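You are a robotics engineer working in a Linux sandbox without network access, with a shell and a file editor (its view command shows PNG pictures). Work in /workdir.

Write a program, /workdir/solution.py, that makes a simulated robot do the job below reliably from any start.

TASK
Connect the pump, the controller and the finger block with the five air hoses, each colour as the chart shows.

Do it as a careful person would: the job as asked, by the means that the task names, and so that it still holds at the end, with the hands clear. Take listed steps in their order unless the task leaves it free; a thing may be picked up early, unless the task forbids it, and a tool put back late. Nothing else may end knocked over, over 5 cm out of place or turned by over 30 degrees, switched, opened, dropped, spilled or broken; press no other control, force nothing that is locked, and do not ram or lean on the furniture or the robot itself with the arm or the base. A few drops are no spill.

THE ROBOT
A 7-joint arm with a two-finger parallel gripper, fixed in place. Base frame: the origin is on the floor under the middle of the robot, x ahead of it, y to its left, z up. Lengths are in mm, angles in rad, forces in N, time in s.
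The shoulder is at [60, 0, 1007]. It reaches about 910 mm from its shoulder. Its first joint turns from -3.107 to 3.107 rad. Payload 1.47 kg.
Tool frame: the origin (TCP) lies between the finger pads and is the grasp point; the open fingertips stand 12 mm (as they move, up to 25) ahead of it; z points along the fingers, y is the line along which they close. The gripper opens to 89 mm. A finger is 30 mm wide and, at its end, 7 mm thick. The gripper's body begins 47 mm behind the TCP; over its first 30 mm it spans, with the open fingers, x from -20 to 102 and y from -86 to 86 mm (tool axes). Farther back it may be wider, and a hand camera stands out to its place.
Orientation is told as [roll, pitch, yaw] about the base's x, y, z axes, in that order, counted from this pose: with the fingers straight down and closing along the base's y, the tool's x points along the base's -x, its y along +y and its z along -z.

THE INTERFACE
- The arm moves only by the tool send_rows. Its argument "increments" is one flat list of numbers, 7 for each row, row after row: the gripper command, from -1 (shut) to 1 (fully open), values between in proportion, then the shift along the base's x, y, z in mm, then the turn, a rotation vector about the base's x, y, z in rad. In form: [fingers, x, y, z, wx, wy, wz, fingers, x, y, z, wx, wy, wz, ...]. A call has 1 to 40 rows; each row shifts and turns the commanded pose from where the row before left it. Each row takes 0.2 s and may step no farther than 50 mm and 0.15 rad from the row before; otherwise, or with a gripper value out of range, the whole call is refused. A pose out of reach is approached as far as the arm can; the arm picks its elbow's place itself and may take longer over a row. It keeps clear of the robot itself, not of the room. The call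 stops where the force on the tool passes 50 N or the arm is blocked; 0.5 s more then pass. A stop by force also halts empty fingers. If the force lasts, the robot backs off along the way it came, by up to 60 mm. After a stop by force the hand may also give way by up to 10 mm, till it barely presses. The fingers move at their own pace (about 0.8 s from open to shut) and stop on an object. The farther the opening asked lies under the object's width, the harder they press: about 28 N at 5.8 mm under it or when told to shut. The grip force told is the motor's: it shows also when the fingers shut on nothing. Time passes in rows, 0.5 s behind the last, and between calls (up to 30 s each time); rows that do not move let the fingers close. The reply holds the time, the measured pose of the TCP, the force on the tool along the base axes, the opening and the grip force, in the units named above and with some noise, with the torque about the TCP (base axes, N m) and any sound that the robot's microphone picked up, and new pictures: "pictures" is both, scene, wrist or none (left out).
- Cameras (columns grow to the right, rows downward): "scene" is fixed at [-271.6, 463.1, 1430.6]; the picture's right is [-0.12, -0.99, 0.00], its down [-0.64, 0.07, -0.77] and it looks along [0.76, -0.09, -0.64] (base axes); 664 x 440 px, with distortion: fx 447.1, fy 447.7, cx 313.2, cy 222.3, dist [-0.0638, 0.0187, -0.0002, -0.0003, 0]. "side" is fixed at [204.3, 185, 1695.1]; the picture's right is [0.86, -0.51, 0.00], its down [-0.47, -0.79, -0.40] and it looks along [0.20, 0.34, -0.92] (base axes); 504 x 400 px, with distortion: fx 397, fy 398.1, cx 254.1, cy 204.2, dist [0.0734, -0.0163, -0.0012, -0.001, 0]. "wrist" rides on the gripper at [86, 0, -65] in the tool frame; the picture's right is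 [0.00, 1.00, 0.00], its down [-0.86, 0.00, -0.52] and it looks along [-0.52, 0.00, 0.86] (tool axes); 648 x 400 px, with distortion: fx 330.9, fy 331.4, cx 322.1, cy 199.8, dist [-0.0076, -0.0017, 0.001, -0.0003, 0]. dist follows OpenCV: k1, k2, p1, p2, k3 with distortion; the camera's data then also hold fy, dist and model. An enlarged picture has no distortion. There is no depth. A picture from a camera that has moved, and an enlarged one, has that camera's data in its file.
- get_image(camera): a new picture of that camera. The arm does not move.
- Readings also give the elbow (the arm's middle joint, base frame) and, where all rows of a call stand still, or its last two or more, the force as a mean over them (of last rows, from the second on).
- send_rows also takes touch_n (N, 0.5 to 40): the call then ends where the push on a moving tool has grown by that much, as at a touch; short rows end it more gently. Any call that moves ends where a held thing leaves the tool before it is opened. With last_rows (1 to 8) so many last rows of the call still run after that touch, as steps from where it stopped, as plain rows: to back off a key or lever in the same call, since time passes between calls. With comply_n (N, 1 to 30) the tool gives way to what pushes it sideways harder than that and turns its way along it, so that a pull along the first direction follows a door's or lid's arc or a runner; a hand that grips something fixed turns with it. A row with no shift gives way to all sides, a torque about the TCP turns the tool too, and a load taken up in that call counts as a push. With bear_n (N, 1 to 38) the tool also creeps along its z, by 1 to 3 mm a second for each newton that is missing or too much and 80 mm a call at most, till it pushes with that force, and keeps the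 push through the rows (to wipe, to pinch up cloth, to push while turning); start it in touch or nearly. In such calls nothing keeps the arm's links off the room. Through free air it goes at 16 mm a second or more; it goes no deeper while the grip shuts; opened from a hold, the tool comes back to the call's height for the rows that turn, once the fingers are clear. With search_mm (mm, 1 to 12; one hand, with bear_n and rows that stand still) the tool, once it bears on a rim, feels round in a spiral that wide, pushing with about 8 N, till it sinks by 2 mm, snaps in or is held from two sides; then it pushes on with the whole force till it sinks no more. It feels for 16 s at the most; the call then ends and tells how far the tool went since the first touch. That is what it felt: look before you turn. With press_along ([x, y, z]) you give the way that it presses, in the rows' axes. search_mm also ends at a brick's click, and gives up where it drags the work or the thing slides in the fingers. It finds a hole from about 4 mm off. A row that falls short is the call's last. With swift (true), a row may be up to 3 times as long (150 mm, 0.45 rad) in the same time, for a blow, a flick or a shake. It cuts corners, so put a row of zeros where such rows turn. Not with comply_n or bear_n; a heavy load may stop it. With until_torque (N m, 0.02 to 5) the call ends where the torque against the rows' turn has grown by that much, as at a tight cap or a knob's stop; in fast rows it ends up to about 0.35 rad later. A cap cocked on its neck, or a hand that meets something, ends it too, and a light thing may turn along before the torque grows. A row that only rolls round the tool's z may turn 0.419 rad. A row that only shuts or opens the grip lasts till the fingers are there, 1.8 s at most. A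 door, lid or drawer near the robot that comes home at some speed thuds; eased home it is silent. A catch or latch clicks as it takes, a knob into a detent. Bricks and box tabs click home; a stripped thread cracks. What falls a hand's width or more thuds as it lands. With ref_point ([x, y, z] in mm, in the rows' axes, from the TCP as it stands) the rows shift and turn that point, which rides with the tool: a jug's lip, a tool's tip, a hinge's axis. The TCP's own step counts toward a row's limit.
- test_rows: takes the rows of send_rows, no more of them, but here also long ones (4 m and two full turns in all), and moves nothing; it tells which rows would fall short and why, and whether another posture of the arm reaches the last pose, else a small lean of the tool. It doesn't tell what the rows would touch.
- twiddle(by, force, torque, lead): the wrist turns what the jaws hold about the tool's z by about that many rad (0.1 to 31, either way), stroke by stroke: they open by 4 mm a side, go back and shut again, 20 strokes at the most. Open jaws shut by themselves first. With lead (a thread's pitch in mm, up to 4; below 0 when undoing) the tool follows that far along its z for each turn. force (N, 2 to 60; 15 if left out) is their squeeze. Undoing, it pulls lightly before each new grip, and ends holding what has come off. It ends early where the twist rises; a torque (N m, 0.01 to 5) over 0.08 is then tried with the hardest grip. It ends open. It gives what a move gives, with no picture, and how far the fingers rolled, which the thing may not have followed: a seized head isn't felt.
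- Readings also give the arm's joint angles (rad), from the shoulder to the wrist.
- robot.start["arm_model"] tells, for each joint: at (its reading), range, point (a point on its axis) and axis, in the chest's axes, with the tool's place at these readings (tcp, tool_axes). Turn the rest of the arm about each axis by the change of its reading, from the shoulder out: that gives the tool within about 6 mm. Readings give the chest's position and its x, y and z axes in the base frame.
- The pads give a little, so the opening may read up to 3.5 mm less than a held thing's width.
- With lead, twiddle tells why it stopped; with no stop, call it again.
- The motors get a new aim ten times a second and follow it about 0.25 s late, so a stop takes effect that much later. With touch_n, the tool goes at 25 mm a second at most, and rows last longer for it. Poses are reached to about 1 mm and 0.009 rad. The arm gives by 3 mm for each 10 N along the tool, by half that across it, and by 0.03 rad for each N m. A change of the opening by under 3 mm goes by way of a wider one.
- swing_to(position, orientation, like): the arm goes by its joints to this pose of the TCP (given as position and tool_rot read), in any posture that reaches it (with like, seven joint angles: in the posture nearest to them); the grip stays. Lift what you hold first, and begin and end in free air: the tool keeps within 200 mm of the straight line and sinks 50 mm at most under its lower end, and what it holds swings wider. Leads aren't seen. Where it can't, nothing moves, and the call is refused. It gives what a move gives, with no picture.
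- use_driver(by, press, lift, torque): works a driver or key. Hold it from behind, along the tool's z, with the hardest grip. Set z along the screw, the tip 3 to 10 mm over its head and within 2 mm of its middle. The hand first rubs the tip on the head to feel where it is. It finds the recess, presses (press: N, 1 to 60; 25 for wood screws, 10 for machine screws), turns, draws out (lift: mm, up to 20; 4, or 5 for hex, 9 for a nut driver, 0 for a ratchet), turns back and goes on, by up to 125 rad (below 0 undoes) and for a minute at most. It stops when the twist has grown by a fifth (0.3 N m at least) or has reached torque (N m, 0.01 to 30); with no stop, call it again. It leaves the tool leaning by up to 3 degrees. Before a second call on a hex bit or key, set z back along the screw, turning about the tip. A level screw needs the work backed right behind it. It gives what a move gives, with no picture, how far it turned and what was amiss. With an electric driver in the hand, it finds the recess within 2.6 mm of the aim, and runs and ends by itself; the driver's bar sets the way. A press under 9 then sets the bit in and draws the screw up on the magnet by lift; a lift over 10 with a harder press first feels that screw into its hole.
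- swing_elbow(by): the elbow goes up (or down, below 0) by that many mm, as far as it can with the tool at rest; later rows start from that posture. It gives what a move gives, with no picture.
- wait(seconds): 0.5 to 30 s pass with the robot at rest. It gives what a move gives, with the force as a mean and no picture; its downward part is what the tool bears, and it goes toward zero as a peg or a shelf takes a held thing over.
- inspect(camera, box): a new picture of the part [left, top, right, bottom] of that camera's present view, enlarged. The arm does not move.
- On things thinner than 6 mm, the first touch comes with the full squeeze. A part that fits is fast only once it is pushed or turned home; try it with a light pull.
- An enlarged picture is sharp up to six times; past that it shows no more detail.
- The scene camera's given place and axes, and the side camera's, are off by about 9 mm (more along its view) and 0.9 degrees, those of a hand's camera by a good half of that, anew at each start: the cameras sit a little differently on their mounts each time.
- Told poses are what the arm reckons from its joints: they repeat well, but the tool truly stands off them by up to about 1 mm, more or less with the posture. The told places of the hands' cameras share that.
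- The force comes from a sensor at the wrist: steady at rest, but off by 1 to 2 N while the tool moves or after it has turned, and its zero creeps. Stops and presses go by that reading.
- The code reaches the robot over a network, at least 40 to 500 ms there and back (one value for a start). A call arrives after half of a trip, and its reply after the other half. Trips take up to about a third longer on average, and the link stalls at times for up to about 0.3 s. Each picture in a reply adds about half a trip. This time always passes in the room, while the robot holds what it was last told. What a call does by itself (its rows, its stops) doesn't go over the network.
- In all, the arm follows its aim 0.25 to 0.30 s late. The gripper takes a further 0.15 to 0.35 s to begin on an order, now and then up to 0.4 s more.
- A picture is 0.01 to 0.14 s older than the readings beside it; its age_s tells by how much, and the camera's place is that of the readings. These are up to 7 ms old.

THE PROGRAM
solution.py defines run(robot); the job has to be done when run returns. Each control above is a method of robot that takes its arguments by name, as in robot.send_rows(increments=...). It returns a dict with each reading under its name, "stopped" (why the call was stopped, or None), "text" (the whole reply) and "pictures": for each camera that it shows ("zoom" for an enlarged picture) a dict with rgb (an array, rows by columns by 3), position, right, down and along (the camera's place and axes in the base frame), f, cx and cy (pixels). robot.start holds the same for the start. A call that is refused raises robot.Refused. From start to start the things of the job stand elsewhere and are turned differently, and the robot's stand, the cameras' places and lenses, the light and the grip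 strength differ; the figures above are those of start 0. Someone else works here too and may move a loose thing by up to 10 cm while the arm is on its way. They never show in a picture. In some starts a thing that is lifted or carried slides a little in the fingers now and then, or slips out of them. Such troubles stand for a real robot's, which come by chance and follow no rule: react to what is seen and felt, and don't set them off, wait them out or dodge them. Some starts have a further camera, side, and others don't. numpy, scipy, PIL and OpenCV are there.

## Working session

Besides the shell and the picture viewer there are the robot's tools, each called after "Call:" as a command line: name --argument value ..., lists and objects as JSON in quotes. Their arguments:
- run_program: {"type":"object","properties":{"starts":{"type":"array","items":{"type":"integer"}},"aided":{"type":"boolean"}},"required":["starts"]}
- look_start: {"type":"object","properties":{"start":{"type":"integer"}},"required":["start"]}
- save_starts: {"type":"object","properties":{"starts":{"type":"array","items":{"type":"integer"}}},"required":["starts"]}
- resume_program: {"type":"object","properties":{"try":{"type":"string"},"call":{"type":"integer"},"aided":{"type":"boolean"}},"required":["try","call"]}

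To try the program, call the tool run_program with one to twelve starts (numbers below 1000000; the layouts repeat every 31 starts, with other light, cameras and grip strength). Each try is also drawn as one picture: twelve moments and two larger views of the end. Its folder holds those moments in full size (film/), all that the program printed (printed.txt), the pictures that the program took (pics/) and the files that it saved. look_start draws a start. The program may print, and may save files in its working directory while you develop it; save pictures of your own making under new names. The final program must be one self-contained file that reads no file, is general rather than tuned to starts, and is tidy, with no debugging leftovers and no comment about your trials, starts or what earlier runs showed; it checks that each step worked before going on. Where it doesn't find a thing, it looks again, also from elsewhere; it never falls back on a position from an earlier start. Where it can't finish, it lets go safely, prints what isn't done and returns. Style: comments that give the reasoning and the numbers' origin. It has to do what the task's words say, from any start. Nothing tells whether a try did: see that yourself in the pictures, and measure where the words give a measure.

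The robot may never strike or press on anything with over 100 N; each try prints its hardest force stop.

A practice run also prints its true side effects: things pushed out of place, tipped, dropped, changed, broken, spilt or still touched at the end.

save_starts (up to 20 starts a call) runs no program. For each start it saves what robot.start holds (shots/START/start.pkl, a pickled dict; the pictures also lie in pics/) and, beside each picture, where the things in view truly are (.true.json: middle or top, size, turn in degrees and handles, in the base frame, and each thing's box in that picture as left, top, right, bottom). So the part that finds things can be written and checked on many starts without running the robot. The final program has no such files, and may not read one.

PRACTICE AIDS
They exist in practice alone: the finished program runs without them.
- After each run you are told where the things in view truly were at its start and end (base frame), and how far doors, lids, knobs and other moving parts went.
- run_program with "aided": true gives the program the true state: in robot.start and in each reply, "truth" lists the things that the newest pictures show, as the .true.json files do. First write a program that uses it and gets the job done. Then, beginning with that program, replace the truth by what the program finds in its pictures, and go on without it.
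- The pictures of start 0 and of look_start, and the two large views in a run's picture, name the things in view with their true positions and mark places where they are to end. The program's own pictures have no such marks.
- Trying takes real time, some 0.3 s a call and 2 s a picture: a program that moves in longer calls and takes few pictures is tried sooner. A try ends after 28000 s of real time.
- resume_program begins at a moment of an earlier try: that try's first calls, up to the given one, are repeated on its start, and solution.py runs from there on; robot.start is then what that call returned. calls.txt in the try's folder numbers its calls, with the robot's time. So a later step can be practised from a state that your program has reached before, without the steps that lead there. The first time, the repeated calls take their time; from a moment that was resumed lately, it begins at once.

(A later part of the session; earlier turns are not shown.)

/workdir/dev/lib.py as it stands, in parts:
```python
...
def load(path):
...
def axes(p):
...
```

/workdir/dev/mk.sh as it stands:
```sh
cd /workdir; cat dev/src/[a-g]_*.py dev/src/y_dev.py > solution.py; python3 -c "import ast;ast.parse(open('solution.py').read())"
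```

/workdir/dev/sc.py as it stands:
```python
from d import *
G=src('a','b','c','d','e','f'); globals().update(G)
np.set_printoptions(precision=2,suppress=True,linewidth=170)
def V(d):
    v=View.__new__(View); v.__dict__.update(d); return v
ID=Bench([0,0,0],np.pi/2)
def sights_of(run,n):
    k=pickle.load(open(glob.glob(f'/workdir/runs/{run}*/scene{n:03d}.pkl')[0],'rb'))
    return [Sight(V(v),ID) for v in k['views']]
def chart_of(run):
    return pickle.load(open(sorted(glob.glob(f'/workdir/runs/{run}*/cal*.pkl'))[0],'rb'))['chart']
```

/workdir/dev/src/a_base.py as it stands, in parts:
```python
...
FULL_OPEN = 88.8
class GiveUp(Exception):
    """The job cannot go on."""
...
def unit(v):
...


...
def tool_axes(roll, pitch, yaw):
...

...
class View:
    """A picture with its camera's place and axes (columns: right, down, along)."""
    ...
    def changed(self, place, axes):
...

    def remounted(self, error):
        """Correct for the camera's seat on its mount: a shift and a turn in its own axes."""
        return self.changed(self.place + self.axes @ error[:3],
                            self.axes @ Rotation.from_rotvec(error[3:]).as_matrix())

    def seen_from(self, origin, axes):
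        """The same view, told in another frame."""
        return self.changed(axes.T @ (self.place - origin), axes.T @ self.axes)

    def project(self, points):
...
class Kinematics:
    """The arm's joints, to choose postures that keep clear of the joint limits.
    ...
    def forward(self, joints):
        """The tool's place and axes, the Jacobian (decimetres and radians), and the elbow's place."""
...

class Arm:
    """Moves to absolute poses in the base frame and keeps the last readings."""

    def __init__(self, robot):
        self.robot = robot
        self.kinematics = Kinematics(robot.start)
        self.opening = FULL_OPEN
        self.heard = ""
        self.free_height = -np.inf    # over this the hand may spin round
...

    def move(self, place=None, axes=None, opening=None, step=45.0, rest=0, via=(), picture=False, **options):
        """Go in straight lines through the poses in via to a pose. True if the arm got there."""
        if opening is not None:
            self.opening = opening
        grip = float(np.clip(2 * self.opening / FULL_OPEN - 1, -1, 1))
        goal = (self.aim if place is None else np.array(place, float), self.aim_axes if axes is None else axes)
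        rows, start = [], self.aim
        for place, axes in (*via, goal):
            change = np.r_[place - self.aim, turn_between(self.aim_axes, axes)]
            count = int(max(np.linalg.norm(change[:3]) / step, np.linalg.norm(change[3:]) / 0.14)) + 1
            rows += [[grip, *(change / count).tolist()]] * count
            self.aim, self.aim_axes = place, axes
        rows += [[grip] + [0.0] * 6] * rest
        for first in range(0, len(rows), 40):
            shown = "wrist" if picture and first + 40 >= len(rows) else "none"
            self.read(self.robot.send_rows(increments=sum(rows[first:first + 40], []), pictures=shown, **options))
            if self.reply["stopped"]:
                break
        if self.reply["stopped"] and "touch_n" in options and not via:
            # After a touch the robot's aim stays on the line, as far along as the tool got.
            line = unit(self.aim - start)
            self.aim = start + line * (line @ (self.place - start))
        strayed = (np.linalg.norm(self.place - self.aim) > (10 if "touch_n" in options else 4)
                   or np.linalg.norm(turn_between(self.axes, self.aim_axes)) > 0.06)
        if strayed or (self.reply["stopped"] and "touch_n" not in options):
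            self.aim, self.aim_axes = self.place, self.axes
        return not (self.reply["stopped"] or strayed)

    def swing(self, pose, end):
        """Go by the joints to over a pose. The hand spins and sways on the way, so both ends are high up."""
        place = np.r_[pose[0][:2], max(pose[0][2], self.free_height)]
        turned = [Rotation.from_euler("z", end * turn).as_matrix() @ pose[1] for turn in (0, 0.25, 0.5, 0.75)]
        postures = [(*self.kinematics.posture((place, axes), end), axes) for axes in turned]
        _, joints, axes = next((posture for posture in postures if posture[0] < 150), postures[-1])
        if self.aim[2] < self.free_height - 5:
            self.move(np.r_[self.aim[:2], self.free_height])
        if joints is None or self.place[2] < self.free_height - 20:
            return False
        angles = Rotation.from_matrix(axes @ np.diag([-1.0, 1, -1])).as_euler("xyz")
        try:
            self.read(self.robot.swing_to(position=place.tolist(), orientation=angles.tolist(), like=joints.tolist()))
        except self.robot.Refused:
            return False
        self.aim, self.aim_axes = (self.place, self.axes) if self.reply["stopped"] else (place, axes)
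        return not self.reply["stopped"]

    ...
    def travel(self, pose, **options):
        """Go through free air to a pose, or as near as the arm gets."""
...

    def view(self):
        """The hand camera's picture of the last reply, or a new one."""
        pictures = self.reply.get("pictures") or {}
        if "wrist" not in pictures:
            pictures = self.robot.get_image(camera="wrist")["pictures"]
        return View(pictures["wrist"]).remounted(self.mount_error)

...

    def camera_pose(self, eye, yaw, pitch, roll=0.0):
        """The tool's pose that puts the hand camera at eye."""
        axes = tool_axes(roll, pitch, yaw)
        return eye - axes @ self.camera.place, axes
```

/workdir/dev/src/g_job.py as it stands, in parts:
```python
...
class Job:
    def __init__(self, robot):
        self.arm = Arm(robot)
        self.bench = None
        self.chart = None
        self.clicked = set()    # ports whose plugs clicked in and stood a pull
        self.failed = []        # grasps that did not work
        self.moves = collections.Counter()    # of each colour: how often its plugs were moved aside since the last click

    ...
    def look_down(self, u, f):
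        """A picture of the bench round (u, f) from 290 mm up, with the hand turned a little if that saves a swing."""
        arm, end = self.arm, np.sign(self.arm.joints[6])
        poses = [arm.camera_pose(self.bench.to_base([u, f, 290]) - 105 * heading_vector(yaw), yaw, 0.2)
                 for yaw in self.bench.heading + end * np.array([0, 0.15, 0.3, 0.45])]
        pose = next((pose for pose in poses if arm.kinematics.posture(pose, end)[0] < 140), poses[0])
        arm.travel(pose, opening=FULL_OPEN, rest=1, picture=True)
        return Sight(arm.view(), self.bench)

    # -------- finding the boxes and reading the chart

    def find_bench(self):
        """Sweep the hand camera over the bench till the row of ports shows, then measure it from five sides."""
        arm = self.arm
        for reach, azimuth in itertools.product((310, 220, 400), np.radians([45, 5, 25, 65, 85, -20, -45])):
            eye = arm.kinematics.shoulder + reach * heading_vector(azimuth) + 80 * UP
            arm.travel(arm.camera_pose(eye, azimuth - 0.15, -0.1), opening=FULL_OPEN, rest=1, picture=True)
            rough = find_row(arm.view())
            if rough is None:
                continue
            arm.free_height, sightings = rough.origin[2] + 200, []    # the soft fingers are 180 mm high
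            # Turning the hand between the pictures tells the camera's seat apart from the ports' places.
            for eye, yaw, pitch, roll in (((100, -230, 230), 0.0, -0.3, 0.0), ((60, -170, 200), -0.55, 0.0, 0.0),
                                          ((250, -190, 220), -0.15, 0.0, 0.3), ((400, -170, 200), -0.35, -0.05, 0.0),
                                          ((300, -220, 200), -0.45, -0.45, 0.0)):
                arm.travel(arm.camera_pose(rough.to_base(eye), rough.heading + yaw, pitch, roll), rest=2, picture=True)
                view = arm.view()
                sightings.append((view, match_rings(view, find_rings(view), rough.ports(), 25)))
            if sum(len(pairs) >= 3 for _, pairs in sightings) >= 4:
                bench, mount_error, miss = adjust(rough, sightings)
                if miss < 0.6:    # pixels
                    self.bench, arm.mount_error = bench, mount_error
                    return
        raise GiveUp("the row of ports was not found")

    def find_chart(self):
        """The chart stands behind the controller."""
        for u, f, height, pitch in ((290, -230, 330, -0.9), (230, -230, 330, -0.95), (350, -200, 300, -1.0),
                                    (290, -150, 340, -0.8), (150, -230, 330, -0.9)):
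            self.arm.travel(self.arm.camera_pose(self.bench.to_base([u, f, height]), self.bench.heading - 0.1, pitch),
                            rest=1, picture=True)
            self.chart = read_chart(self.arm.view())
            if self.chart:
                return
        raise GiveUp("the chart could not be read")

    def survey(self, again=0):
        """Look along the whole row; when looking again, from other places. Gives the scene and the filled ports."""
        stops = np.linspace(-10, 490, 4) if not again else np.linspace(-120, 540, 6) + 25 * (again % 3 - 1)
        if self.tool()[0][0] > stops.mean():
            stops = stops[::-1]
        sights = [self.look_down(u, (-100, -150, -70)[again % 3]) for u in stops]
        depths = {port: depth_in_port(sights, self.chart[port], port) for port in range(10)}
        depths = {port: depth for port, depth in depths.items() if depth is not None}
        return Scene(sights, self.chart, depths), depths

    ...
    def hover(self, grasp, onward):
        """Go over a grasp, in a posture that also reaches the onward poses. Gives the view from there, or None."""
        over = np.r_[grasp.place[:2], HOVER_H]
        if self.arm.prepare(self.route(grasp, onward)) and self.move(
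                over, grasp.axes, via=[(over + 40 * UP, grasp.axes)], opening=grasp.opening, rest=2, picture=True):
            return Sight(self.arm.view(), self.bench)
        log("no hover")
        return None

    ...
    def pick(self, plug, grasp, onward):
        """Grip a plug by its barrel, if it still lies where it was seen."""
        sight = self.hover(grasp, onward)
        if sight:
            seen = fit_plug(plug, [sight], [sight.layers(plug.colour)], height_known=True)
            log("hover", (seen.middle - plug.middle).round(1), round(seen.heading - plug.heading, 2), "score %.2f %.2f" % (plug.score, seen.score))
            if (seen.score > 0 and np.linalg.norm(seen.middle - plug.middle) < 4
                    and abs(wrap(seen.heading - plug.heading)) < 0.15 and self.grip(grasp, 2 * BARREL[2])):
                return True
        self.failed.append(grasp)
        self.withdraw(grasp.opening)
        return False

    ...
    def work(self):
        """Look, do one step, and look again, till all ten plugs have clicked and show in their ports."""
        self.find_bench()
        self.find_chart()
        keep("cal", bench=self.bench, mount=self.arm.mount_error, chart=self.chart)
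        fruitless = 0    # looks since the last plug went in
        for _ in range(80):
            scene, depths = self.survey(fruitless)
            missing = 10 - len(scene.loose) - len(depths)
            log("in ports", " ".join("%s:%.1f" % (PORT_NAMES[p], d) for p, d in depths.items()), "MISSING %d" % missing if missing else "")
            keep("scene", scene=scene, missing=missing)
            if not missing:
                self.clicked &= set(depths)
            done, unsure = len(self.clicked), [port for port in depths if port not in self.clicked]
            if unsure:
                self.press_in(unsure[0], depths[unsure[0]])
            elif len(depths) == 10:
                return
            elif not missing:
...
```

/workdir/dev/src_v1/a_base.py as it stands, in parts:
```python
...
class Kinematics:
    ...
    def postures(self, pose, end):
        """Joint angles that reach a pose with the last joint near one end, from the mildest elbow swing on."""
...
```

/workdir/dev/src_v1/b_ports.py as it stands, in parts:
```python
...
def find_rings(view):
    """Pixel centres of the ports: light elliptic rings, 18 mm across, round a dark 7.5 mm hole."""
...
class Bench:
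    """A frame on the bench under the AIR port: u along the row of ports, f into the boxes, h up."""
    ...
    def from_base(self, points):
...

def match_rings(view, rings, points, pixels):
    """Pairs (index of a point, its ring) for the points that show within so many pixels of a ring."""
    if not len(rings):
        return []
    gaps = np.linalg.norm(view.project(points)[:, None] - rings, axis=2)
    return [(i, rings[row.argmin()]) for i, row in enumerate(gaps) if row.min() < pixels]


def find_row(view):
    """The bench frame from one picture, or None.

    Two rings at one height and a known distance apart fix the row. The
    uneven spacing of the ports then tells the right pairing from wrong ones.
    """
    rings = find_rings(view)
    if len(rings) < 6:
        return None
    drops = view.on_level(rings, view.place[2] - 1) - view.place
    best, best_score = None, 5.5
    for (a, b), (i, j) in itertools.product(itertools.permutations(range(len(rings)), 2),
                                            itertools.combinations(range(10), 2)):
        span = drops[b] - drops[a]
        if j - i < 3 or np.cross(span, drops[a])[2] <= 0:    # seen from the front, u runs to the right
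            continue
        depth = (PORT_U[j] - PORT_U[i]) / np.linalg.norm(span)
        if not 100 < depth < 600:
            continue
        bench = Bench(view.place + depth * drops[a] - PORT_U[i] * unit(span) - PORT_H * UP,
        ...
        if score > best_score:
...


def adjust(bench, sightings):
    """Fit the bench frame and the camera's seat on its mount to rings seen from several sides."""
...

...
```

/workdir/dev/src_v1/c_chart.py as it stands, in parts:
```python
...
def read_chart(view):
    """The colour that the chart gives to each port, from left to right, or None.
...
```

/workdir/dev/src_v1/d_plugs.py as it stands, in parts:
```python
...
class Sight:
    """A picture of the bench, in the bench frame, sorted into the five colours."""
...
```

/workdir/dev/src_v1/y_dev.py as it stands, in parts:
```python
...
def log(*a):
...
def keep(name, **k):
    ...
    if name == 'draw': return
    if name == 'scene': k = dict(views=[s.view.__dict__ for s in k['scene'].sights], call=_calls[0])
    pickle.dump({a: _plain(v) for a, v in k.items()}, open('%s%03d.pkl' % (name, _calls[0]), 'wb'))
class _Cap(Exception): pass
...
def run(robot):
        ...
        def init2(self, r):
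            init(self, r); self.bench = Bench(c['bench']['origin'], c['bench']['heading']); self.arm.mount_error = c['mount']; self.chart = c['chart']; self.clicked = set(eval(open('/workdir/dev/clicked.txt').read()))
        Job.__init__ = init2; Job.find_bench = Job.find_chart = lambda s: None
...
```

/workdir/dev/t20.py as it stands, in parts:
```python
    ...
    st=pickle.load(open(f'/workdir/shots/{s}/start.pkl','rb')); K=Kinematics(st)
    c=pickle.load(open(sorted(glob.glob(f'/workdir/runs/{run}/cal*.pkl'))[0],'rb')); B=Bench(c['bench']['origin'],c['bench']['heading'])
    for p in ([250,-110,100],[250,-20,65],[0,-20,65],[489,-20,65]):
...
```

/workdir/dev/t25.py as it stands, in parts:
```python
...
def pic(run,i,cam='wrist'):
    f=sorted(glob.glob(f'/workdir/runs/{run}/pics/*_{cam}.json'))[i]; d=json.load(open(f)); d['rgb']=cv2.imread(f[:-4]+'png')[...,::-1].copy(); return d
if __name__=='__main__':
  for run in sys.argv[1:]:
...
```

```bash
cd /workdir/dev; cat > t26.py <<'E'
from t25 import *
run='015_start95'
P=[pic(run,i) for i in range(1,7)]; Vs=[View(p) for p in P]; rough=find_row(Vs[0])
sg=[(v,match_rings(v,find_rings(v),rough.ports(),25)) for v in Vs]
for use in ([0,1,2,3,4,5],[0,1,2],[3,4,5],[0,1,3,4,5],[0,2,3,4,5]):
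    def res(x): 
        ports=Bench(x[:3],x[3]).ports()
        return np.r_[np.ravel([sg[k][0].remounted(x[4:]).project(ports[i])-r for k in use for i,r in sg[k][1]]),x[4:7]/40,x[7:]/0.08]
    f=least_squares(res,np.r_[rough.origin,rough.heading,np.zeros(6)],x_scale=[1,1,1,.002,1,1,1,.002,.002,.002]); print(use,f.x,np.abs(f.fun).mean().round(2))
    b=Bench(f.x[:3],f.x[3]); print('   ',[np.mean([v.remounted(f.x[4:]).project(b.ports()[i])-r for i,r in pairs],0).round(1).tolist() for v,pairs in sg])
E
python3 t26.py; grep -n "" ../runs/015_start95/calls.txt | head -8 | cut -c1-200; python3 - <<'E'
import json,glob
for f in sorted(glob.glob('/workdir/runs/015_start95/pics/*_wrist.json'))[:8]:
    d=json.load(open(f)); print(f[-14:],d['position'],d['along'],d['f'],d.get('age_s'))
E
```

```text
[0, 1, 2, 3, 4, 5] [320.739 562.287 740.295   0.793  -4.422  -1.915  -9.262  -0.01    0.012  -0.005] 1.07
    [[0.3, 0.7], [-1.7, 0.1], [-1.6, 2.7], [0.6, -2.1], [1.5, -0.8], [1.3, -0.8]]
[0, 1, 2] [317.976 561.061 751.349   0.807  -8.558   3.653 -18.002  -0.016   0.024  -0.015] 0.16
    [[0.1, -0.1], [-0.1, 0.0], [-0.0, 0.0], [6.4, -4.3], [4.7, 1.5], [3.3, 3.5]]
[3, 4, 5] [323.266 563.912 741.872   0.785  -2.607  -0.406  -8.834  -0.007   0.008  -0.   ] 0.22
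    [[-0.3, 2.1], [-3.4, 2.4], [-1.8, 5.6], [-0.2, 0.0], [0.4, -0.2], [-0.2, 0.1]]
[0, 1, 3, 4, 5] [321.889 555.884 736.359   0.786 -10.225  -8.973  -8.443  -0.014   0.01   -0.001] 0.5
    [[0.7, 0.2], [-1.0, 0.2], [-2.8, 5.9], [0.1, -0.1], [0.1, -0.5], [0.2, 0.1]]
[0, 2, 3, 4, 5] [323.535 566.183 744.488   0.793  -0.602   3.056  -9.416  -0.013   0.009  -0.004] 0.98
    [[-0.5, 0.6], [-3.9, 0.6], [-1.1, 2.7], [0.3, -2.1], [0.9, -0.4], [0.6, -1.0]]
1:1 2.0 s send_rows
2:2 4.1 s send_rows
3:3 6.2 s send_rows
4:4 9.8 s send_rows
5:5 11.9 s send_rows
6:6 13.6 s send_rows
7:7 14.7 s send_rows
8:8 18.4 s swing_to
000_wrist.json [136.0, 468.1, 1083.7] [0.52, 0.0025, -0.8542] 330.9 0.11
001_wrist.json [278.2, 219.6, 1087.1] [0.4832, 0.3508, -0.8022] 330.9 0.106
002_wrist.json [232.5, 331.2, 961.1] [0.5266, 0.5238, -0.6695] 330.9 0.111
003_wrist.json [247.4, 401.7, 930.5] [0.5033, 0.1192, -0.8558] 330.9 0.116
005_wrist.json [367.4, 253.6, 950.9] [0.2669, 0.51, -0.8177] 330.9 0.121
006_wrist.json [488.4, 161.9, 930.8] [0.5078, 0.2333, -0.8293] 330.9 0.126
008_wrist.json [382.1, 196.9, 931.1] [0.7911, 0.277, -0.5455] 330.9 0.122
012_wrist.json [368.1, 192.9, 1068.3] [0.7619, 0.6345, -0.1301] 330.9 0.122
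```

```bash
cd /workdir/dev; cat > t27.py <<'E'
from t25 import *
import ast
run=sys.argv[1]
fs=sorted(glob.glob(f'/workdir/runs/{run}/pics/*_wrist.json'))
R=[(l.split()[:3],ast.literal_eval(l[l.index('} [')+2:])) for l in open(f'/workdir/runs/{run}/replies.txt') if "'wrist'}" in l or "'pictures': 'wrist'" in l]
c=pickle.load(open(glob.glob(f'/workdir/runs/{run}/cal*.pkl')[0],'rb')); B=Bench(c['bench']['origin'],c['bench']['heading'])
sg=[]
for i in range(1,min(len(fs),int(sys.argv[2]))):
    v=View(pic(run,i)); pairs=match_rings(v.remounted(c['mount']),find_rings(v),B.ports(),15)
    if len(pairs)>=2: sg.append((v,pairs,R[i-1]))
def res(x):
    ports=Bench(x[:3],x[3]).ports()
    return np.r_[np.ravel([v.remounted(x[4:]).project(ports[i])-r for v,pairs,_ in sg for i,r in pairs]),x[4:7]/10,x[7:]/0.02]
f=least_squares(res,np.r_[B.origin,B.heading,c['mount']],x_scale=[1,1,1,.002,1,1,1,.002,.002,.002],loss='soft_l1',f_scale=0.3); print(f.x)
b=Bench(f.x[:3],f.x[3])
for v,pairs,(h,r) in sg: print(h,np.mean([v.remounted(f.x[4:]).project(b.ports()[i])-q for i,q in pairs],0).round(1),len(pairs),np.round(r[2],2),np.round(r[5],1))
E
python3 t27.py 015_start95 62
```

```text
[325.362 559.111 738.656   0.783  -9.203  -4.014  -7.999  -0.012   0.01    0.001]
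['1', 'send_rows', '7'] [0.2 0.4] 10 [-0.   -0.1   0.64] [ 1.  -0.3 -0.2  2.2 -0.1  1.2 -2.9]
['2', 'send_rows', '6'] [-2.2  0.3] 7 [-0.   -0.3   0.78] [ 1.1 -0.1 -0.1  2.4 -0.2  0.6 -2.8]
['3', 'send_rows', '7'] [-1.   5.9] 6 [-0.   -0.    0.24] [ 1.1  0.2 -0.1  2.1  0.   0.9 -2.4]
['4', 'send_rows', '6'] [ 0.1 -0. ] 7 [0.3  0.   0.64] [-0.7  1.1  1.6  2.1 -0.9  1.2 -2.5]
['5', 'send_rows', '7'] [ 0.4 -1.2] 5 [-0.   -0.05  0.44] [-0.7  1.   1.4  1.8 -1.   1.3 -2.6]
['6', 'send_rows', '5'] [ 0.2 -0.9] 6 [-0.   -0.45  0.34] [-1.1  0.8  1.8  2.4 -1.3  0.9 -2.1]
['10', 'send_rows', '9'] [-0.   1.3] 4 [-0.   0.2  0.5] [ 2.5 -0.7 -1.9  1.5 -0.7  1.6 -2.9]
['12', 'send_rows', '2'] [ 0.3 -0.7] 5 [-0.   0.2  0.8] [-0.6  0.5  1.4  1.9 -0.5  1.4 -3. ]
['13', 'send_rows', '5'] [ 0.7 -0.6] 5 [-0.   0.2  0.8] [-0.3  0.5  1.4  1.9 -0.5  1.4 -2.7]
['14', 'send_rows', '5'] [-0.3 -0.4] 5 [0.   0.2  0.79] [ 0.2  0.6  1.3  1.7 -0.5  1.4 -2.4]
['15', 'send_rows', '12'] [-0.  -2.4] 6 [ 0.   -0.2   0.88] [-0.7  0.7  1.2  2.1 -0.9  0.7 -3. ]
['17', 'send_rows', '6'] [-0.9  1.2] 2 [-0.    0.2   0.34] [-0.8  0.7  1.2  1.6 -0.6  1.5 -2.9]
['18', 'send_rows', '4'] [ 1.7 -0.5] 5 [-0.    0.2   0.64] [-0.9  0.7  1.6  1.9 -0.7  1.5 -2.9]
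['19', 'send_rows', '4'] [ 0.3 -1.3] 7 [0.   0.2  0.79] [-0.8  0.6  1.7  2.1 -0.6  1.4 -2.8]
['20', 'send_rows', '4'] [ 1.1 -0.9] 6 [0.   0.2  0.79] [-0.6  0.5  1.7  2.1 -0.4  1.4 -2.6]
['21', 'send_rows', '4'] [-0.5 -0.5] 4 [-0.    0.2   0.79] [-0.1  0.5  1.5  2.  -0.4  1.3 -2.4]
['22', 'send_rows', '4'] [-0.4  0.2] 3 [0.   0.2  0.79] [ 0.5  0.6  1.2  1.7 -0.4  1.4 -2.2]
['23', 'send_rows', '14'] [-0.7 -2.4] 6 [ 0.   -0.21  0.88] [-0.6  0.7  1.2  2.2 -0.9  0.7 -2.9]
['25', 'send_rows', '7'] [2.5 0.8] 3 [0.   0.2  0.49] [-0.4  0.9  1.2  1.1 -0.8  1.7 -3.1]
['26', 'send_rows', '4'] [-0.2 -0.9] 6 [0.   0.2  0.64] [-0.5  0.8  1.3  1.5 -0.7  1.6 -2.9]
['27', 'send_rows', '4'] [ 0.7 -1.3] 6 [0.   0.2  0.79] [-0.5  0.8  1.4  1.7 -0.7  1.6 -2.8]
['28', 'send_rows', '4'] [ 0.2 -1.2] 5 [0.   0.2  0.79] [-0.2  0.7  1.4  1.8 -0.6  1.5 -2.6]
['29', 'send_rows', '4'] [ 0.  -1.2] 4 [0.   0.2  0.79] [ 0.1  0.8  1.4  1.7 -0.6  1.5 -2.4]
['30', 'send_rows', '4'] [ 1.  -0.6] 3 [-0.    0.2   0.79] [ 0.6  0.9  1.2  1.4 -0.6  1.6 -2.2]
['31', 'send_rows', '9'] [-1.4  0.3] 6 [ 0.   -0.21  0.43] [-0.4  0.5  1.4  2.3 -1.   0.8 -1.9]
['35', 'send_rows', '9'] [0.2 0.3] 2 [-0.    0.2   0.79] [ 0.7  0.8  1.2  1.4 -0.6  1.5 -2.1]
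['36', 'send_rows', '4'] [-0.4 -0.7] 5 [-0.    0.2   0.79] [ 0.2  0.7  1.4  1.7 -0.6  1.5 -2.3]
['37', 'send_rows', '4'] [-0.9 -1.2] 5 [0.  0.2 0.8] [-0.3  0.7  1.5  1.9 -0.6  1.5 -2.5]
['38', 'send_rows', '4'] [ 1.1 -2.2] 8 [0.  0.2 0.8] [-0.5  0.7  1.6  1.9 -0.7  1.5 -2.7]
['39', 'send_rows', '4'] [ 0.9 -0.7] 6 [0.   0.2  0.64] [-0.7  0.7  1.5  1.8 -0.7  1.6 -2.8]
['40', 'send_rows', '4'] [-0.3 -0.3] 4 [-0.    0.2   0.49] [-0.6  0.8  1.3  1.5 -0.8  1.6 -2.9]
['41', 'send_rows', '11'] [-0.9 -0. ] 5 [ 0.   -0.21  0.43] [-0.4  0.5  1.4  2.3 -1.   0.8 -2. ]
['45', 'send_rows', '8'] [0.8 0.2] 2 [-0.   0.2  0.8] [ 0.4  0.7  1.3  1.7 -0.5  1.4 -2.1]
['46', 'send_rows', '4'] [-0.3 -1.2] 4 [-0.    0.2   0.79] [-0.1  0.6  1.6  1.9 -0.5  1.4 -2.3]
['47', 'send_rows', '4'] [ 1.1 -1.4] 6 [-0.   0.2  0.8] [-0.5  0.7  1.7  2.1 -0.6  1.5 -2.5]
['48', 'send_rows', '4'] [ 0.9 -2. ] 7 [-0.    0.2   0.79] [-0.8  0.8  1.8  2.1 -0.7  1.6 -2.7]
['49', 'send_rows', '4'] [ 1.1 -1.3] 6 [0.   0.2  0.65] [-0.9  0.8  1.6  1.9 -0.8  1.6 -2.8]
['50', 'send_rows', '4'] [0.  0.6] 2 [0.   0.2  0.34] [-0.8  0.9  1.4  1.6 -0.8  1.7 -2.8]
['52', 'send_rows', '5'] [-1.2  0.1] 3 [ 0.   -0.21  0.88] [0.2 0.4 0.1 2.  0.1 0.6 2.5]
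['61', 'send_rows', '5'] [-0.1 -0. ] 3 [-0.   0.2  0.8] [ 0.2  0.6 -0.1  1.2 -0.1  1.5  2.5]
['62', 'send_rows', '4'] [0.1 0.6] 6 [-0.   0.2  0.8] [ 0.4  0.4 -0.   1.6 -0.1  1.4  2.8]
['63', 'send_rows', '4'] [-0.5  1.3] 6 [-0.   0.2  0.8] [ 0.6  0.2  0.1  1.8 -0.1  1.3  3. ]
['64', 'send_rows', '4'] [-1.2  3.2] 7 [0.   0.2  0.79] [ 1.5  0.3 -0.8  1.8  0.2  1.3  3.1]
['65', 'send_rows', '4'] [-1.3  2.6] 5 [0.   0.2  0.94] [ 1.9  0.4 -0.9  1.7  0.4  1.4  3.1]
['66', 'send_rows', '4'] [-0.8  4.6] 2 [0.   0.2  0.95] [ 2.1  0.9 -1.3  1.3  0.8  1.7  3.1]
['67', 'send_rows', '17'] [0.1 7.1] 3 [-0.   -0.22  0.7 ] [ 1.2  0.8 -1.2  1.9  1.1  1.   2. ]
['78', 'send_rows', '4'] [-0.2  2.8] 5 [-0.   0.2  0.8] [ 1.1  0.8 -1.3  1.5  0.6  1.5  2.1]
['79', 'send_rows', '4'] [-0.1  4.2] 5 [-0.   0.2  0.8] [ 1.6  0.7 -1.5  1.8  0.6  1.5  2.3]
['80', 'send_rows', '4'] [-0.7  5.5] 8 [-0.    0.2   0.79] [ 2.   0.7 -1.6  1.9  0.6  1.5  2.5]
['81', 'send_rows', '4'] [-0.6  5.9] 5 [-0.01  0.2   0.8 ] [ 2.2  0.8 -1.6  1.8  0.7  1.6  2.8]
['82', 'send_rows', '4'] [-1.   5.4] 5 [-0.01  0.2   0.94] [ 2.3  0.8 -1.5  1.7  0.8  1.6  2.9]
['83', 'send_rows', '4'] [-1.9  4.1] 2 [-0.01  0.2   1.09] [ 2.2  0.9 -1.3  1.3  0.8  1.7  3. ]
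['84', 'send_rows', '17'] [-0.4  5.4] 3 [-0.   -0.21  0.79] [ 1.4  0.8 -1.2  2.   1.1  0.9  1.9]
['95', 'send_rows', '5'] [0. 3.] 5 [-0.   0.2  0.8] [ 1.1  0.8 -1.4  1.6  0.6  1.5  2. ]
['96', 'send_rows', '4'] [0.4 5.2] 6 [-0.   0.2  0.8] [ 1.7  0.7 -1.6  1.9  0.6  1.4  2.2]
['97', 'send_rows', '4'] [0.9 5.6] 7 [-0.    0.2   0.79] [ 2.1  0.8 -1.8  2.1  0.7  1.5  2.4]
['98', 'send_rows', '4'] [-0.2  6.5] 6 [-0.01  0.2   0.79] [ 2.4  0.9 -1.8  2.1  0.7  1.6  2.6]
['99', 'send_rows', '4'] [-0.2  5.6] 4 [-0.01  0.2   0.94] [ 2.5  0.8 -1.7  1.9  0.8  1.6  2.8]
['101', 'send_rows', '16'] [-0.5  4.8] 3 [-0.   -0.21  0.88] [ 1.3  0.8 -1.2  1.9  1.1  1.   1.9]
```

```bash
cd /workdir/dev; cat > t28.py <<'E'
from t25 import *
import ast
def load(run,N=200):
    fs=sorted(glob.glob(f'/workdir/runs/{run}/pics/*_wrist.json'))
    R=[(l.split()[:3],ast.literal_eval(l[l.index('} [')+2:])) for l in open(f'/workdir/runs/{run}/replies.txt') if "'pictures': 'wrist'" in l]
    c=pickle.load(open(glob.glob(f'/workdir/runs/{run}/cal*.pkl')[0],'rb')); B=Bench(c['bench']['origin'],c['bench']['heading'])
    sg=[]
    for i in range(1,min(len(fs),N,len(R))):
        v=View(pic(run,i)); pairs=match_rings(v.remounted(c['mount']),find_rings(v),B.ports(),15)
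        if len(pairs)>=2: sg.append((v,pairs,R[i-1]))
    return sg,B,c
if __name__=='__main__':
  for run in sys.argv[1:]:
    sg,B,c=load(run,70)
    def res(x):
        ports=Bench(x[:3],x[3]).ports()
        return np.r_[np.ravel([v.remounted(x[4:]).project(ports[i])-r for v,pairs,_ in sg for i,r in pairs]),x[4:7]/10,x[7:]/0.02]
    f=least_squares(res,np.r_[B.origin,B.heading,c['mount']],x_scale=[1,1,1,.002,1,1,1,.002,.002,.002],loss='soft_l1',f_scale=0.3); b=Bench(f.x[:3],f.x[3])
    E=np.array([np.r_[np.mean([v.remounted(f.x[4:]).project(b.ports()[i])-q for i,q in pairs],0),r[5]] for v,pairs,(h,r) in sg])
    print(run,f.x,len(E),'max',np.abs(E[:,:2]).max(0))
    for lo,hi in ((-2,-.4),(-.4,.4),(.4,2)):
        m=(E[:,6]>lo)&(E[:,6]<=hi)
        if m.any(): print('   j5',lo,hi,m.sum(),E[m,:2].mean(0),E[m,:2].std(0))
E
python3 t28.py 014_start94 015_start125 015_start95 012_start83 012_start66 010_start58
```

```text
014_start94 [250.524 634.672 740.362   0.785   1.44   -2.814  -8.222  -0.003  -0.008  -0.01 ] 58 max [1.021 1.192]
   j5 -2 -0.4 48 [0.009 0.074] [0.307 0.235]
   j5 -0.4 0.4 5 [-0.137  0.047] [0.127 0.092]
015_start125 [250.941 635.046 740.621   0.784  -1.776  -1.755   1.268   0.006   0.002  -0.001] 48 max [0.489 0.395]
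   j5 -2 -0.4 23 [0.016 0.008] [0.19  0.181]
   j5 -0.4 0.4 25 [ 0.035 -0.026] [0.194 0.146]
015_start95 [326.471 557.08  739.142   0.782 -11.448  -2.696  -9.238  -0.008   0.01    0.001] 67 max [2.252 6.884]
   j5 -2 -0.4 34 [ 0.207 -1.264] [0.849 1.206]
   j5 -0.4 0.4 10 [-0.716  0.646] [0.659 2.076]
   j5 0.4 2 23 [-0.348  3.907] [0.733 1.334]
012_start83 [574.556 222.529 740.974   0.      8.439   0.982   3.204  -0.005   0.     -0.013] 57 max [0.602 0.837]
   j5 -2 -0.4 2 [0.101 0.128] [0.199 0.194]
   j5 -0.4 0.4 52 [-0.03   0.018] [0.226 0.309]
   j5 0.4 2 3 [0.381 0.312] [0.05  0.036]
012_start66 [285.804 599.028 739.892   0.785  -1.528  -4.697  -0.947  -0.008   0.002  -0.003] 68 max [0.648 0.92 ]
   j5 -2 -0.4 1 [-0.288 -0.381] [0. 0.]
   j5 -0.4 0.4 66 [-0.011 -0.009] [0.211 0.261]
   j5 0.4 2 1 [0.151 0.169] [0. 0.]
010_start58 [391.409 563.042 739.854   0.785   2.271  -5.328  -5.919  -0.     -0.002  -0.004] 57 max [0.568 0.396]
   j5 -0.4 0.4 50 [-0.015  0.015] [0.193 0.175]
   j5 0.4 2 7 [ 0.092 -0.133] [0.098 0.192]
```

```bash
cd /workdir/dev; cat > t29.py <<'E'
from t28 import *
run=sys.argv[1]; sg,B,c=load(run,120); K=Kinematics(pickle.load(open(f'/workdir/shots/{sys.argv[2]}/start.pkl','rb')))
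Js=[K.forward(np.array(r[5]))[2] for v,p,(h,r) in sg]
print('fk check',np.abs([K.forward(np.array(r[5]))[0]-r[1] for v,p,(h,r) in sg]).max(0))
def views(x):
    out=[]
    for (v,pairs,(h,r)),J in zip(sg,Js):
        d=J@x[10:17]; R=Rotation.from_rotvec(d[3:]).as_matrix(); tcp=np.array(r[1])
        out.append(v.changed(tcp+100*d[:3]+R@(v.place-tcp),R@v.axes).remounted(x[4:10]))
    return out
def res(x):
    ports=Bench(x[:3],x[3]).ports()
    return np.r_[np.ravel([w.project(ports[i])-r for w,(v,pairs,_) in zip(views(x),sg) for i,r in pairs]),x[4:7]/10,x[7:10]/0.02,x[10:]/0.02]
f=least_squares(res,np.r_[B.origin,B.heading,c['mount'],np.zeros(7)],x_scale=[1,1,1,.002,1,1,1]+[.002]*10,loss='soft_l1',f_scale=0.3); b=Bench(f.x[:3],f.x[3])
np.set_printoptions(precision=4); print(f.x[:10]); print(f.x[10:])
E=np.array([np.mean([w.project(b.ports()[i])-q for i,q in pairs],0) for w,(v,pairs,(h,r)) in zip(views(f.x),sg)]); print(E.std(0),np.abs(E).max(0))
D=np.array([J@f.x[10:17] for J in Js]); print('tcp err',(100*D[:,:3]).std(0),D[:,3:].std(0))
E
python3 t29.py 015_start95 2; python3 t29.py 014_start94 1
```

```text
fk check [0.902 1.04  0.892]
[319.62   563.4292 739.9687   0.7853  -1.8651  -0.8835 -10.6296  -0.0084   0.0057  -0.0029]
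[ 0.0048  0.0019 -0.0067 -0.0003  0.004   0.0007 -0.0022]
[0.4677 0.255 ] [2.1251 0.8557]
tcp err [0.6068 0.5869 1.7397] [0.003  0.0048 0.0012]
fk check [1.25  0.877 0.843]
[250.396  634.6317 739.8942   0.7853   1.3398  -3.2673  -8.0414  -0.0027  -0.0084  -0.0082]
[ 0.0001 -0.     -0.0001  0.0003 -0.0005 -0.0009 -0.0019]
[0.2668 0.2179] [1.1065 1.2268]
tcp err [0.0907 0.1148 0.0421] [0.0005 0.0003 0.0001]
```

```bash
cd /workdir/dev; python3 - <<'E'
p='src/a_base.py'; s=open(p).read()
# View
a=s.index('    def remounted(self, error):'); b=s.index('    def seen_from(')
s=s[:a]+s[b:]
a=s.index('class Arm:'); b=s.index('    def move(self, place=None')
s=s[:a]+'''class Shot:
    """A picture of the hand camera, with its place as told and with how that depends on the robot's errors.

    The errors are a shift and a turn of the camera on its mount, and an offset of each joint's reading.
    """

    def __init__(self, picture, tcp, jacobian):
        self.told = view = View(picture)
        lever = np.cross(jacobian[3:].T, view.place - tcp).T
        self.shifts = np.c_[view.axes, np.zeros((3, 3)), 100 * jacobian[:3] + lever]
        self.turns = np.c_[np.zeros((3, 3)), view.axes, jacobian[3:]]

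    def view(self, errors):
        return self.told.changed(self.told.place + self.shifts @ errors,
                                 Rotation.from_rotvec(self.turns @ errors).as_matrix() @ self.told.axes)


class Arm:
    """Moves to absolute poses in the base frame and keeps the last readings, corrected for the known errors."""

    def __init__(self, robot):
        self.robot = robot
        self.kinematics = Kinematics(robot.start)
        self.opening = FULL_OPEN
        self.heard = ""
        self.free_height = -np.inf    # over this the hand may spin round
        self.errors = np.zeros(13)    # see Shot
        self.aim, self.aim_axes = np.array(robot.start["position"], float), tool_axes(*robot.start["tool_rot"])
        self.shift_error, self.turn_error = np.zeros(3), np.eye(3)
        self.read(robot.start)
        self.camera = self.shot().told.seen_from(self.place, self.axes)    # in the tool frame

    def read(self, reply):
        self.reply = reply
        self.joints = np.array(reply["joint angles"], float)
        self.jacobian = self.kinematics.forward(self.joints)[2]
        self.force = np.array(reply.get("mean force", reply["force"]), float)
        self.width = reply["width"]
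        self.heard += " " + str(reply.get("heard", ""))
        self.correct(self.errors)

    def correct(self, errors):
        """Work out where the tool, and the robot's aim for it, truly are."""
        off = self.jacobian @ errors[6:]
        shift, turn = 100 * off[:3], Rotation.from_rotvec(off[3:]).as_matrix()
        self.place, self.axes = self.reply["position"] + shift, turn @ tool_axes(*self.reply["tool_rot"])
        self.aim, self.aim_axes = self.aim + shift - self.shift_error, turn @ self.turn_error.T @ self.aim_axes
        self.errors, self.shift_error, self.turn_error = errors, shift, turn

'''+s[b:]
s=s.replace('''        self.aim, self.aim_axes = (self.place, self.axes) if self.reply["stopped"] else (place, axes)
''','''        self.aim, self.aim_axes = ((self.place, self.axes) if self.reply["stopped"]
                                   else (place + self.shift_error, self.turn_error @ axes))
''')
a=s.index('    def view(self):\n        """The hand camera'); b=s.index('    def camera_pose(')
s=s[:a]+'''    def shot(self):
        """The hand camera's picture of the last reply, or a new one."""
        pictures = self.reply.get("pictures") or {}
        if "wrist" not in pictures:
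            pictures = self.robot.get_image(camera="wrist")["pictures"]
        return Shot(pictures["wrist"], self.place, self.jacobian)

    def zoom(self, point, times):
        """An enlarged view of the hand camera around a point in the base frame."""
        size = np.array(self.camera.rgb.shape[1::-1])
        half = size / times / 2
        pixel = self.camera.project(self.axes.T @ (point - self.place) - self.camera.axes @ self.errors[:3])
        middle = np.clip(pixel, half, size - half)
        box = [int(round(x)) for x in (*(middle - half), *(middle + half))]
        picture = self.robot.inspect(camera="wrist", box=box)["pictures"]["zoom"]
        return Shot(picture, self.place, self.jacobian).view(self.errors)

'''+s[b:]
open(p,'w').write(s)

p='src/b_ports.py'; s=open(p).read()
a=s.index('def match_rings('); b=s.index('def find_row(')
s=s[:a]+s[b:]
a=s.index('def adjust(')
s=s[:a]+'''class Calibration:
    """Fits the bench frame and the robot's errors to all the rings seen so far."""

    # What is told of them: about 5 mm and half a degree for the mount, 1 mm at the tool for the joints.
    EXPECTED = np.repeat([4.0, 0.008, 0.003], [3, 3, 7])

    def __init__(self, bench):
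        self.bench, self.errors, self.miss = bench, np.zeros(13), np.inf
        self.seen = []

    def add(self, shot, pixels):
        """Note the rings that a picture shows within so many pixels of a port. Gives their number."""
        view, before = shot.told, len(self.seen)
        expected = shot.view(self.errors).project(self.bench.ports())
        for ring in find_rings(view):
            gaps = np.linalg.norm(expected - ring, axis=1)
            if gaps.min() < pixels:
                self.seen.append((gaps.argmin(), view.rays(ring)[0], view.place, shot.shifts, shot.turns))
        return len(self.seen) - before

    def fit(self):
        ports, rays, places, shifts, turns = (np.array(column) for column in zip(*self.seen))

        def misses(x):
            """In thousandths of a radian; a pixel is three."""
            towards = unit(Bench(x[:3], x[3]).ports()[ports] - places - shifts @ x[4:])
            return 1000 * (towards - Rotation.from_rotvec(turns @ x[4:]).apply(rays))

        x = least_squares(lambda x: np.r_[misses(x).ravel() / 1.5, x[4:] / self.EXPECTED],
                          np.r_[self.bench.origin, self.bench.heading, self.errors], loss="soft_l1",
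                          x_scale=np.r_[4, 4, 4, 0.008, self.EXPECTED]).x
        self.bench, self.errors = Bench(x[:3], x[3]), x[4:]
        self.miss = np.median(np.linalg.norm(misses(x), axis=1))
'''
open(p,'w').write(s)
E
cat > t30.py <<'E'
from t25 import *
import ast,time
def shots(run,K,N):
    fs=sorted(glob.glob(f'/workdir/runs/{run}/pics/*_wrist.json'))
    R=[(l.split()[:3],ast.literal_eval(l[l.index('} [')+2:])) for l in open(f'/workdir/runs/{run}/replies.txt') if "'pictures': 'wrist'" in l]
    return [(h,r,Shot(pic(run,i+1),np.array(r[1]),K.forward(np.array(r[5]))[2])) for i,(h,r) in enumerate(R[:N])]
if __name__=='__main__':
  run=sys.argv[1]; K=Kinematics(pickle.load(open(f'/workdir/shots/{sys.argv[2]}/start.pkl','rb'))); S=shots(run,K,110)
  def go(report):
    C=Calibration(find_row(S[0][2].told))
    for k,(h,r,s) in enumerate(S):
        t0=time.time(); n=C.add(s,25 if k<6 else 12); t1=time.time()
        if k>=5: C.fit()
        if report and k>5 and abs(r[2][1]+0.21)<0.05:
            J=K.forward(np.array(r[5]))[2]; f=lambda c:c.bench.from_base(r[1]+100*J[:3]@c.errors[6:])
            print(h[0],n,'j5 %.1f'%r[5][4],(f(C)-f(report)).round(1),'%.2f'%C.miss,'%.2f %.2f'%(t1-t0,time.time()-t1))
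    return C
  C=go(None); print(C.bench.origin,C.bench.heading,C.errors[:3],C.errors[3:]*1000,C.miss); go(C)
E
python3 t30.py 015_start95 2; python3 t30.py 015_start125 1 | head -7
```

```text
[322.153 562.252 739.94 ] 0.7807865361128904 [ -1.967  -0.921 -10.582] [-8.504  6.336 -3.701  0.278  1.854 -6.574 -0.313  3.798  0.723 -1.127] 0.9119173695470808
15 6 j5 -0.9 [-0.1 -0.5 -0.1] 0.62 0.02 0.01
23 6 j5 -0.9 [ 0.  -0.4 -0.1] 0.79 0.03 0.01
31 6 j5 -1.0 [ 0.1 -0.4 -0.1] 0.79 0.02 0.01
41 5 j5 -1.0 [ 0.2 -0.4  0.1] 0.86 0.02 0.01
52 3 j5 0.1 [ 0.  -0.2  0.2] 0.81 0.02 0.01
67 3 j5 1.1 [-0.1 -0.1  0.1] 0.86 0.02 0.01
84 3 j5 1.1 [ 0.1 -0.2  0.1] 0.92 0.02 0.01
101 3 j5 1.1 [ 0.1 -0.2  0.1] 0.91 0.02 0.01
109 6 j5 1.1 [ 0.  -0.1  0.1] 0.93 0.02 0.01
126 5 j5 1.1 [ 0.1 -0.1  0. ] 0.93 0.03 0.01
136 7 j5 1.1 [ 0.1 -0.1 -0. ] 0.94 0.03 0.02
144 3 j5 1.1 [ 0.1 -0.1 -0. ] 0.90 0.02 0.01
161 3 j5 1.1 [ 0.1 -0.1  0. ] 0.90 0.02 0.01
189 2 j5 1.1 [0. 0. 0.] 0.91 0.02 0.01
[250.088 635.428 740.356] 0.7852097655105389 [-1.329 -2.184  1.447] [ 6.545  1.037 -1.286 -0.101  0.114  0.809  0.081  0.02  -0.54  -0.219] 0.5518770993402
13 5 j5 -0.7 [-0.2 -0.3 -0.3] 0.41 0.02 0.01
33 1 j5 -0.7 [-0.  -0.2 -0.1] 0.53 0.02 0.01
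56 2 j5 -0.7 [-0.  -0.2 -0.1] 0.53 0.02 0.01
71 5 j5 -0.9 [ 0.  -0.2 -0.1] 0.51 0.02 0.01
91 0 j5 -0.7 [ 0.1 -0.2 -0.1] 0.53 0.02 0.00
110 1 j5 -0.7 [-0.1 -0.   0. ] 0.53 0.02 0.01
```

```bash
cd /workdir/dev; python3 - <<'E'
p='src/g_job.py'; s=open(p).read()
s=s.replace('''        self.bench = None
        self.chart = None''','''        self.calibration = self.bench = self.chart = None''')
s=s.replace('''        arm.travel(pose, opening=FULL_OPEN, rest=1, picture=True)
        return Sight(arm.view(), self.bench)
''','''        arm.travel(pose, opening=FULL_OPEN, rest=1, picture=True)
        return arm.shot()

    def sights(self, shots):
        """Sort pictures by colour, after learning from the ports in them how the arm errs in these postures."""
        for shot in shots:
            self.calibration.add(shot, 12)
        self.calibration.fit()
        self.bench = self.calibration.bench
        self.arm.correct(self.calibration.errors)
        return [Sight(shot.view(self.arm.errors), self.bench) for shot in shots]
''')
s=s.replace("rough = find_row(arm.view())","rough = find_row(arm.shot().told)")
s=s.replace("arm.free_height, sightings = rough.origin[2] + 200, []    # the soft fingers are 180 mm high",
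"arm.free_height = rough.origin[2] + 200    # the soft fingers are 180 mm high\n            self.calibration, good = Calibration(rough), 0")
a=s.index("                view = arm.view()\n"); b=s.index('        raise GiveUp("the row of ports')
s=s[:a]+'''                good += self.calibration.add(arm.shot(), 25) >= 3
            if good >= 4:
                self.calibration.fit()
                if self.calibration.miss < 2:
                    self.bench = self.calibration.bench
                    return
'''+s[b:]
s=s.replace("read_chart(self.arm.view())","read_chart(self.arm.shot().told)")
s=s.replace("sights = [self.look_down(u, (-100, -150, -70)[again % 3]) for u in stops]","sights = self.sights([self.look_down(u, (-100, -150, -70)[again % 3]) for u in stops])")
s=s.replace("            return Sight(self.arm.view(), self.bench)\n        log(\"no hover\")","            return self.sights([self.arm.shot()])[0]\n        log(\"no hover\")")
s=s.replace('keep("cal", bench=self.bench, mount=self.arm.mount_error, chart=self.chart)','keep("cal", bench=self.bench, seen=self.calibration.seen, chart=self.chart)')
s=s.replace('''keep("scene", scene=scene, missing=missing)''','''keep("scene", scene=scene, missing=missing, errors=self.arm.errors)''')
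open(p,'w').write(s)
p='src/y_dev.py'; s=open(p).read()
s=s.replace("self.arm.mount_error = c['mount']; ","self.calibration = Calibration(self.bench); self.calibration.seen = c['seen']; self.sights([]); self.arm.free_height = self.bench.origin[2] + 200; ")
s=s.replace("call=_calls[0])\n","call=_calls[0], errors=k['errors'])\n")
open(p,'w').write(s)
E
grep -n "mount_error\|\.view()" src/*.py; sh mk.sh
```

```text
(no output)
```

Call:
run_program --starts '[95]'

```text
start 95: the program ran to its end; ended at 639 s after 276 calls; force stops 0; side effects: none; picture: runs/016_start95/film.png
truly, at the start (base frame, mm): red air hose middle [234.0, 342.0, 744.0]; red hose plug middle [346.0, 419.0, 746.0], turned -65.0 degrees; red hose plug middle [367.0, 377.0, 746.0], turned -66.0 degrees; yellow air hose middle [169.0, 381.0, 744.0]; yellow hose plug middle [236.0, 502.0, 746.0], turned -39.0 degrees; yellow hose plug middle [270.0, 472.0, 746.0], turned -38.0 degrees; blue air hose middle [526.0, 84.0, 743.0]; blue hose plug middle [591.0, 205.0, 746.0], turned -38.0 degrees; blue hose plug middle [628.0, 176.0, 746.0], turned -38.0 degrees; green air hose middle [336.0, 237.0, 743.0]; green hose plug middle [420.0, 345.0, 746.0], turned -47.0 degrees; green hose plug middle [452.0, 312.0, 746.0], turned -47.0 degrees; white air hose middle [427.0, 180.0, 743.0]; white hose plug middle [496.0, 298.0, 746.0], turned -40.0 degrees; white hose plug middle [531.0, 269.0, 746.0], turned -40.0 degrees; vent riser middle [91.0, 656.0, 775.0], turned -45.0 degrees
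truly, at the end (base frame, mm): red air hose middle [267.0, 415.0, 763.0]; red hose plug middle [312.0, 555.0, 785.0], turned -45.0 degrees; red hose plug middle [410.0, 457.0, 785.0], turned -47.0 degrees; yellow air hose middle [322.0, 396.0, 776.0]; yellow hose plug middle [343.0, 524.0, 785.0], turned -45.0 degrees; yellow hose plug middle [439.0, 426.0, 785.0], turned -45.0 degrees; blue air hose middle [464.0, 227.0, 762.0]; blue hose plug middle [476.0, 391.0, 785.0], turned -43.0 degrees; blue hose plug middle [628.0, 239.0, 784.0], turned -46.0 degrees; green air hose middle [493.0, 197.0, 766.0]; green hose plug middle [505.0, 362.0, 785.0], turned -45.0 degrees; green hose plug middle [658.0, 210.0, 785.0], turned -45.0 degrees; white air hose middle [474.0, 205.0, 762.0]; white hose plug middle [535.0, 332.0, 784.0], turned -45.0 degrees; white hose plug middle [598.0, 269.0, 784.0], turned -45.0 degrees; finger core middle [10.0, 583.0, 767.0], turned -45.0 degrees
All ten plugs are in their ports.
```

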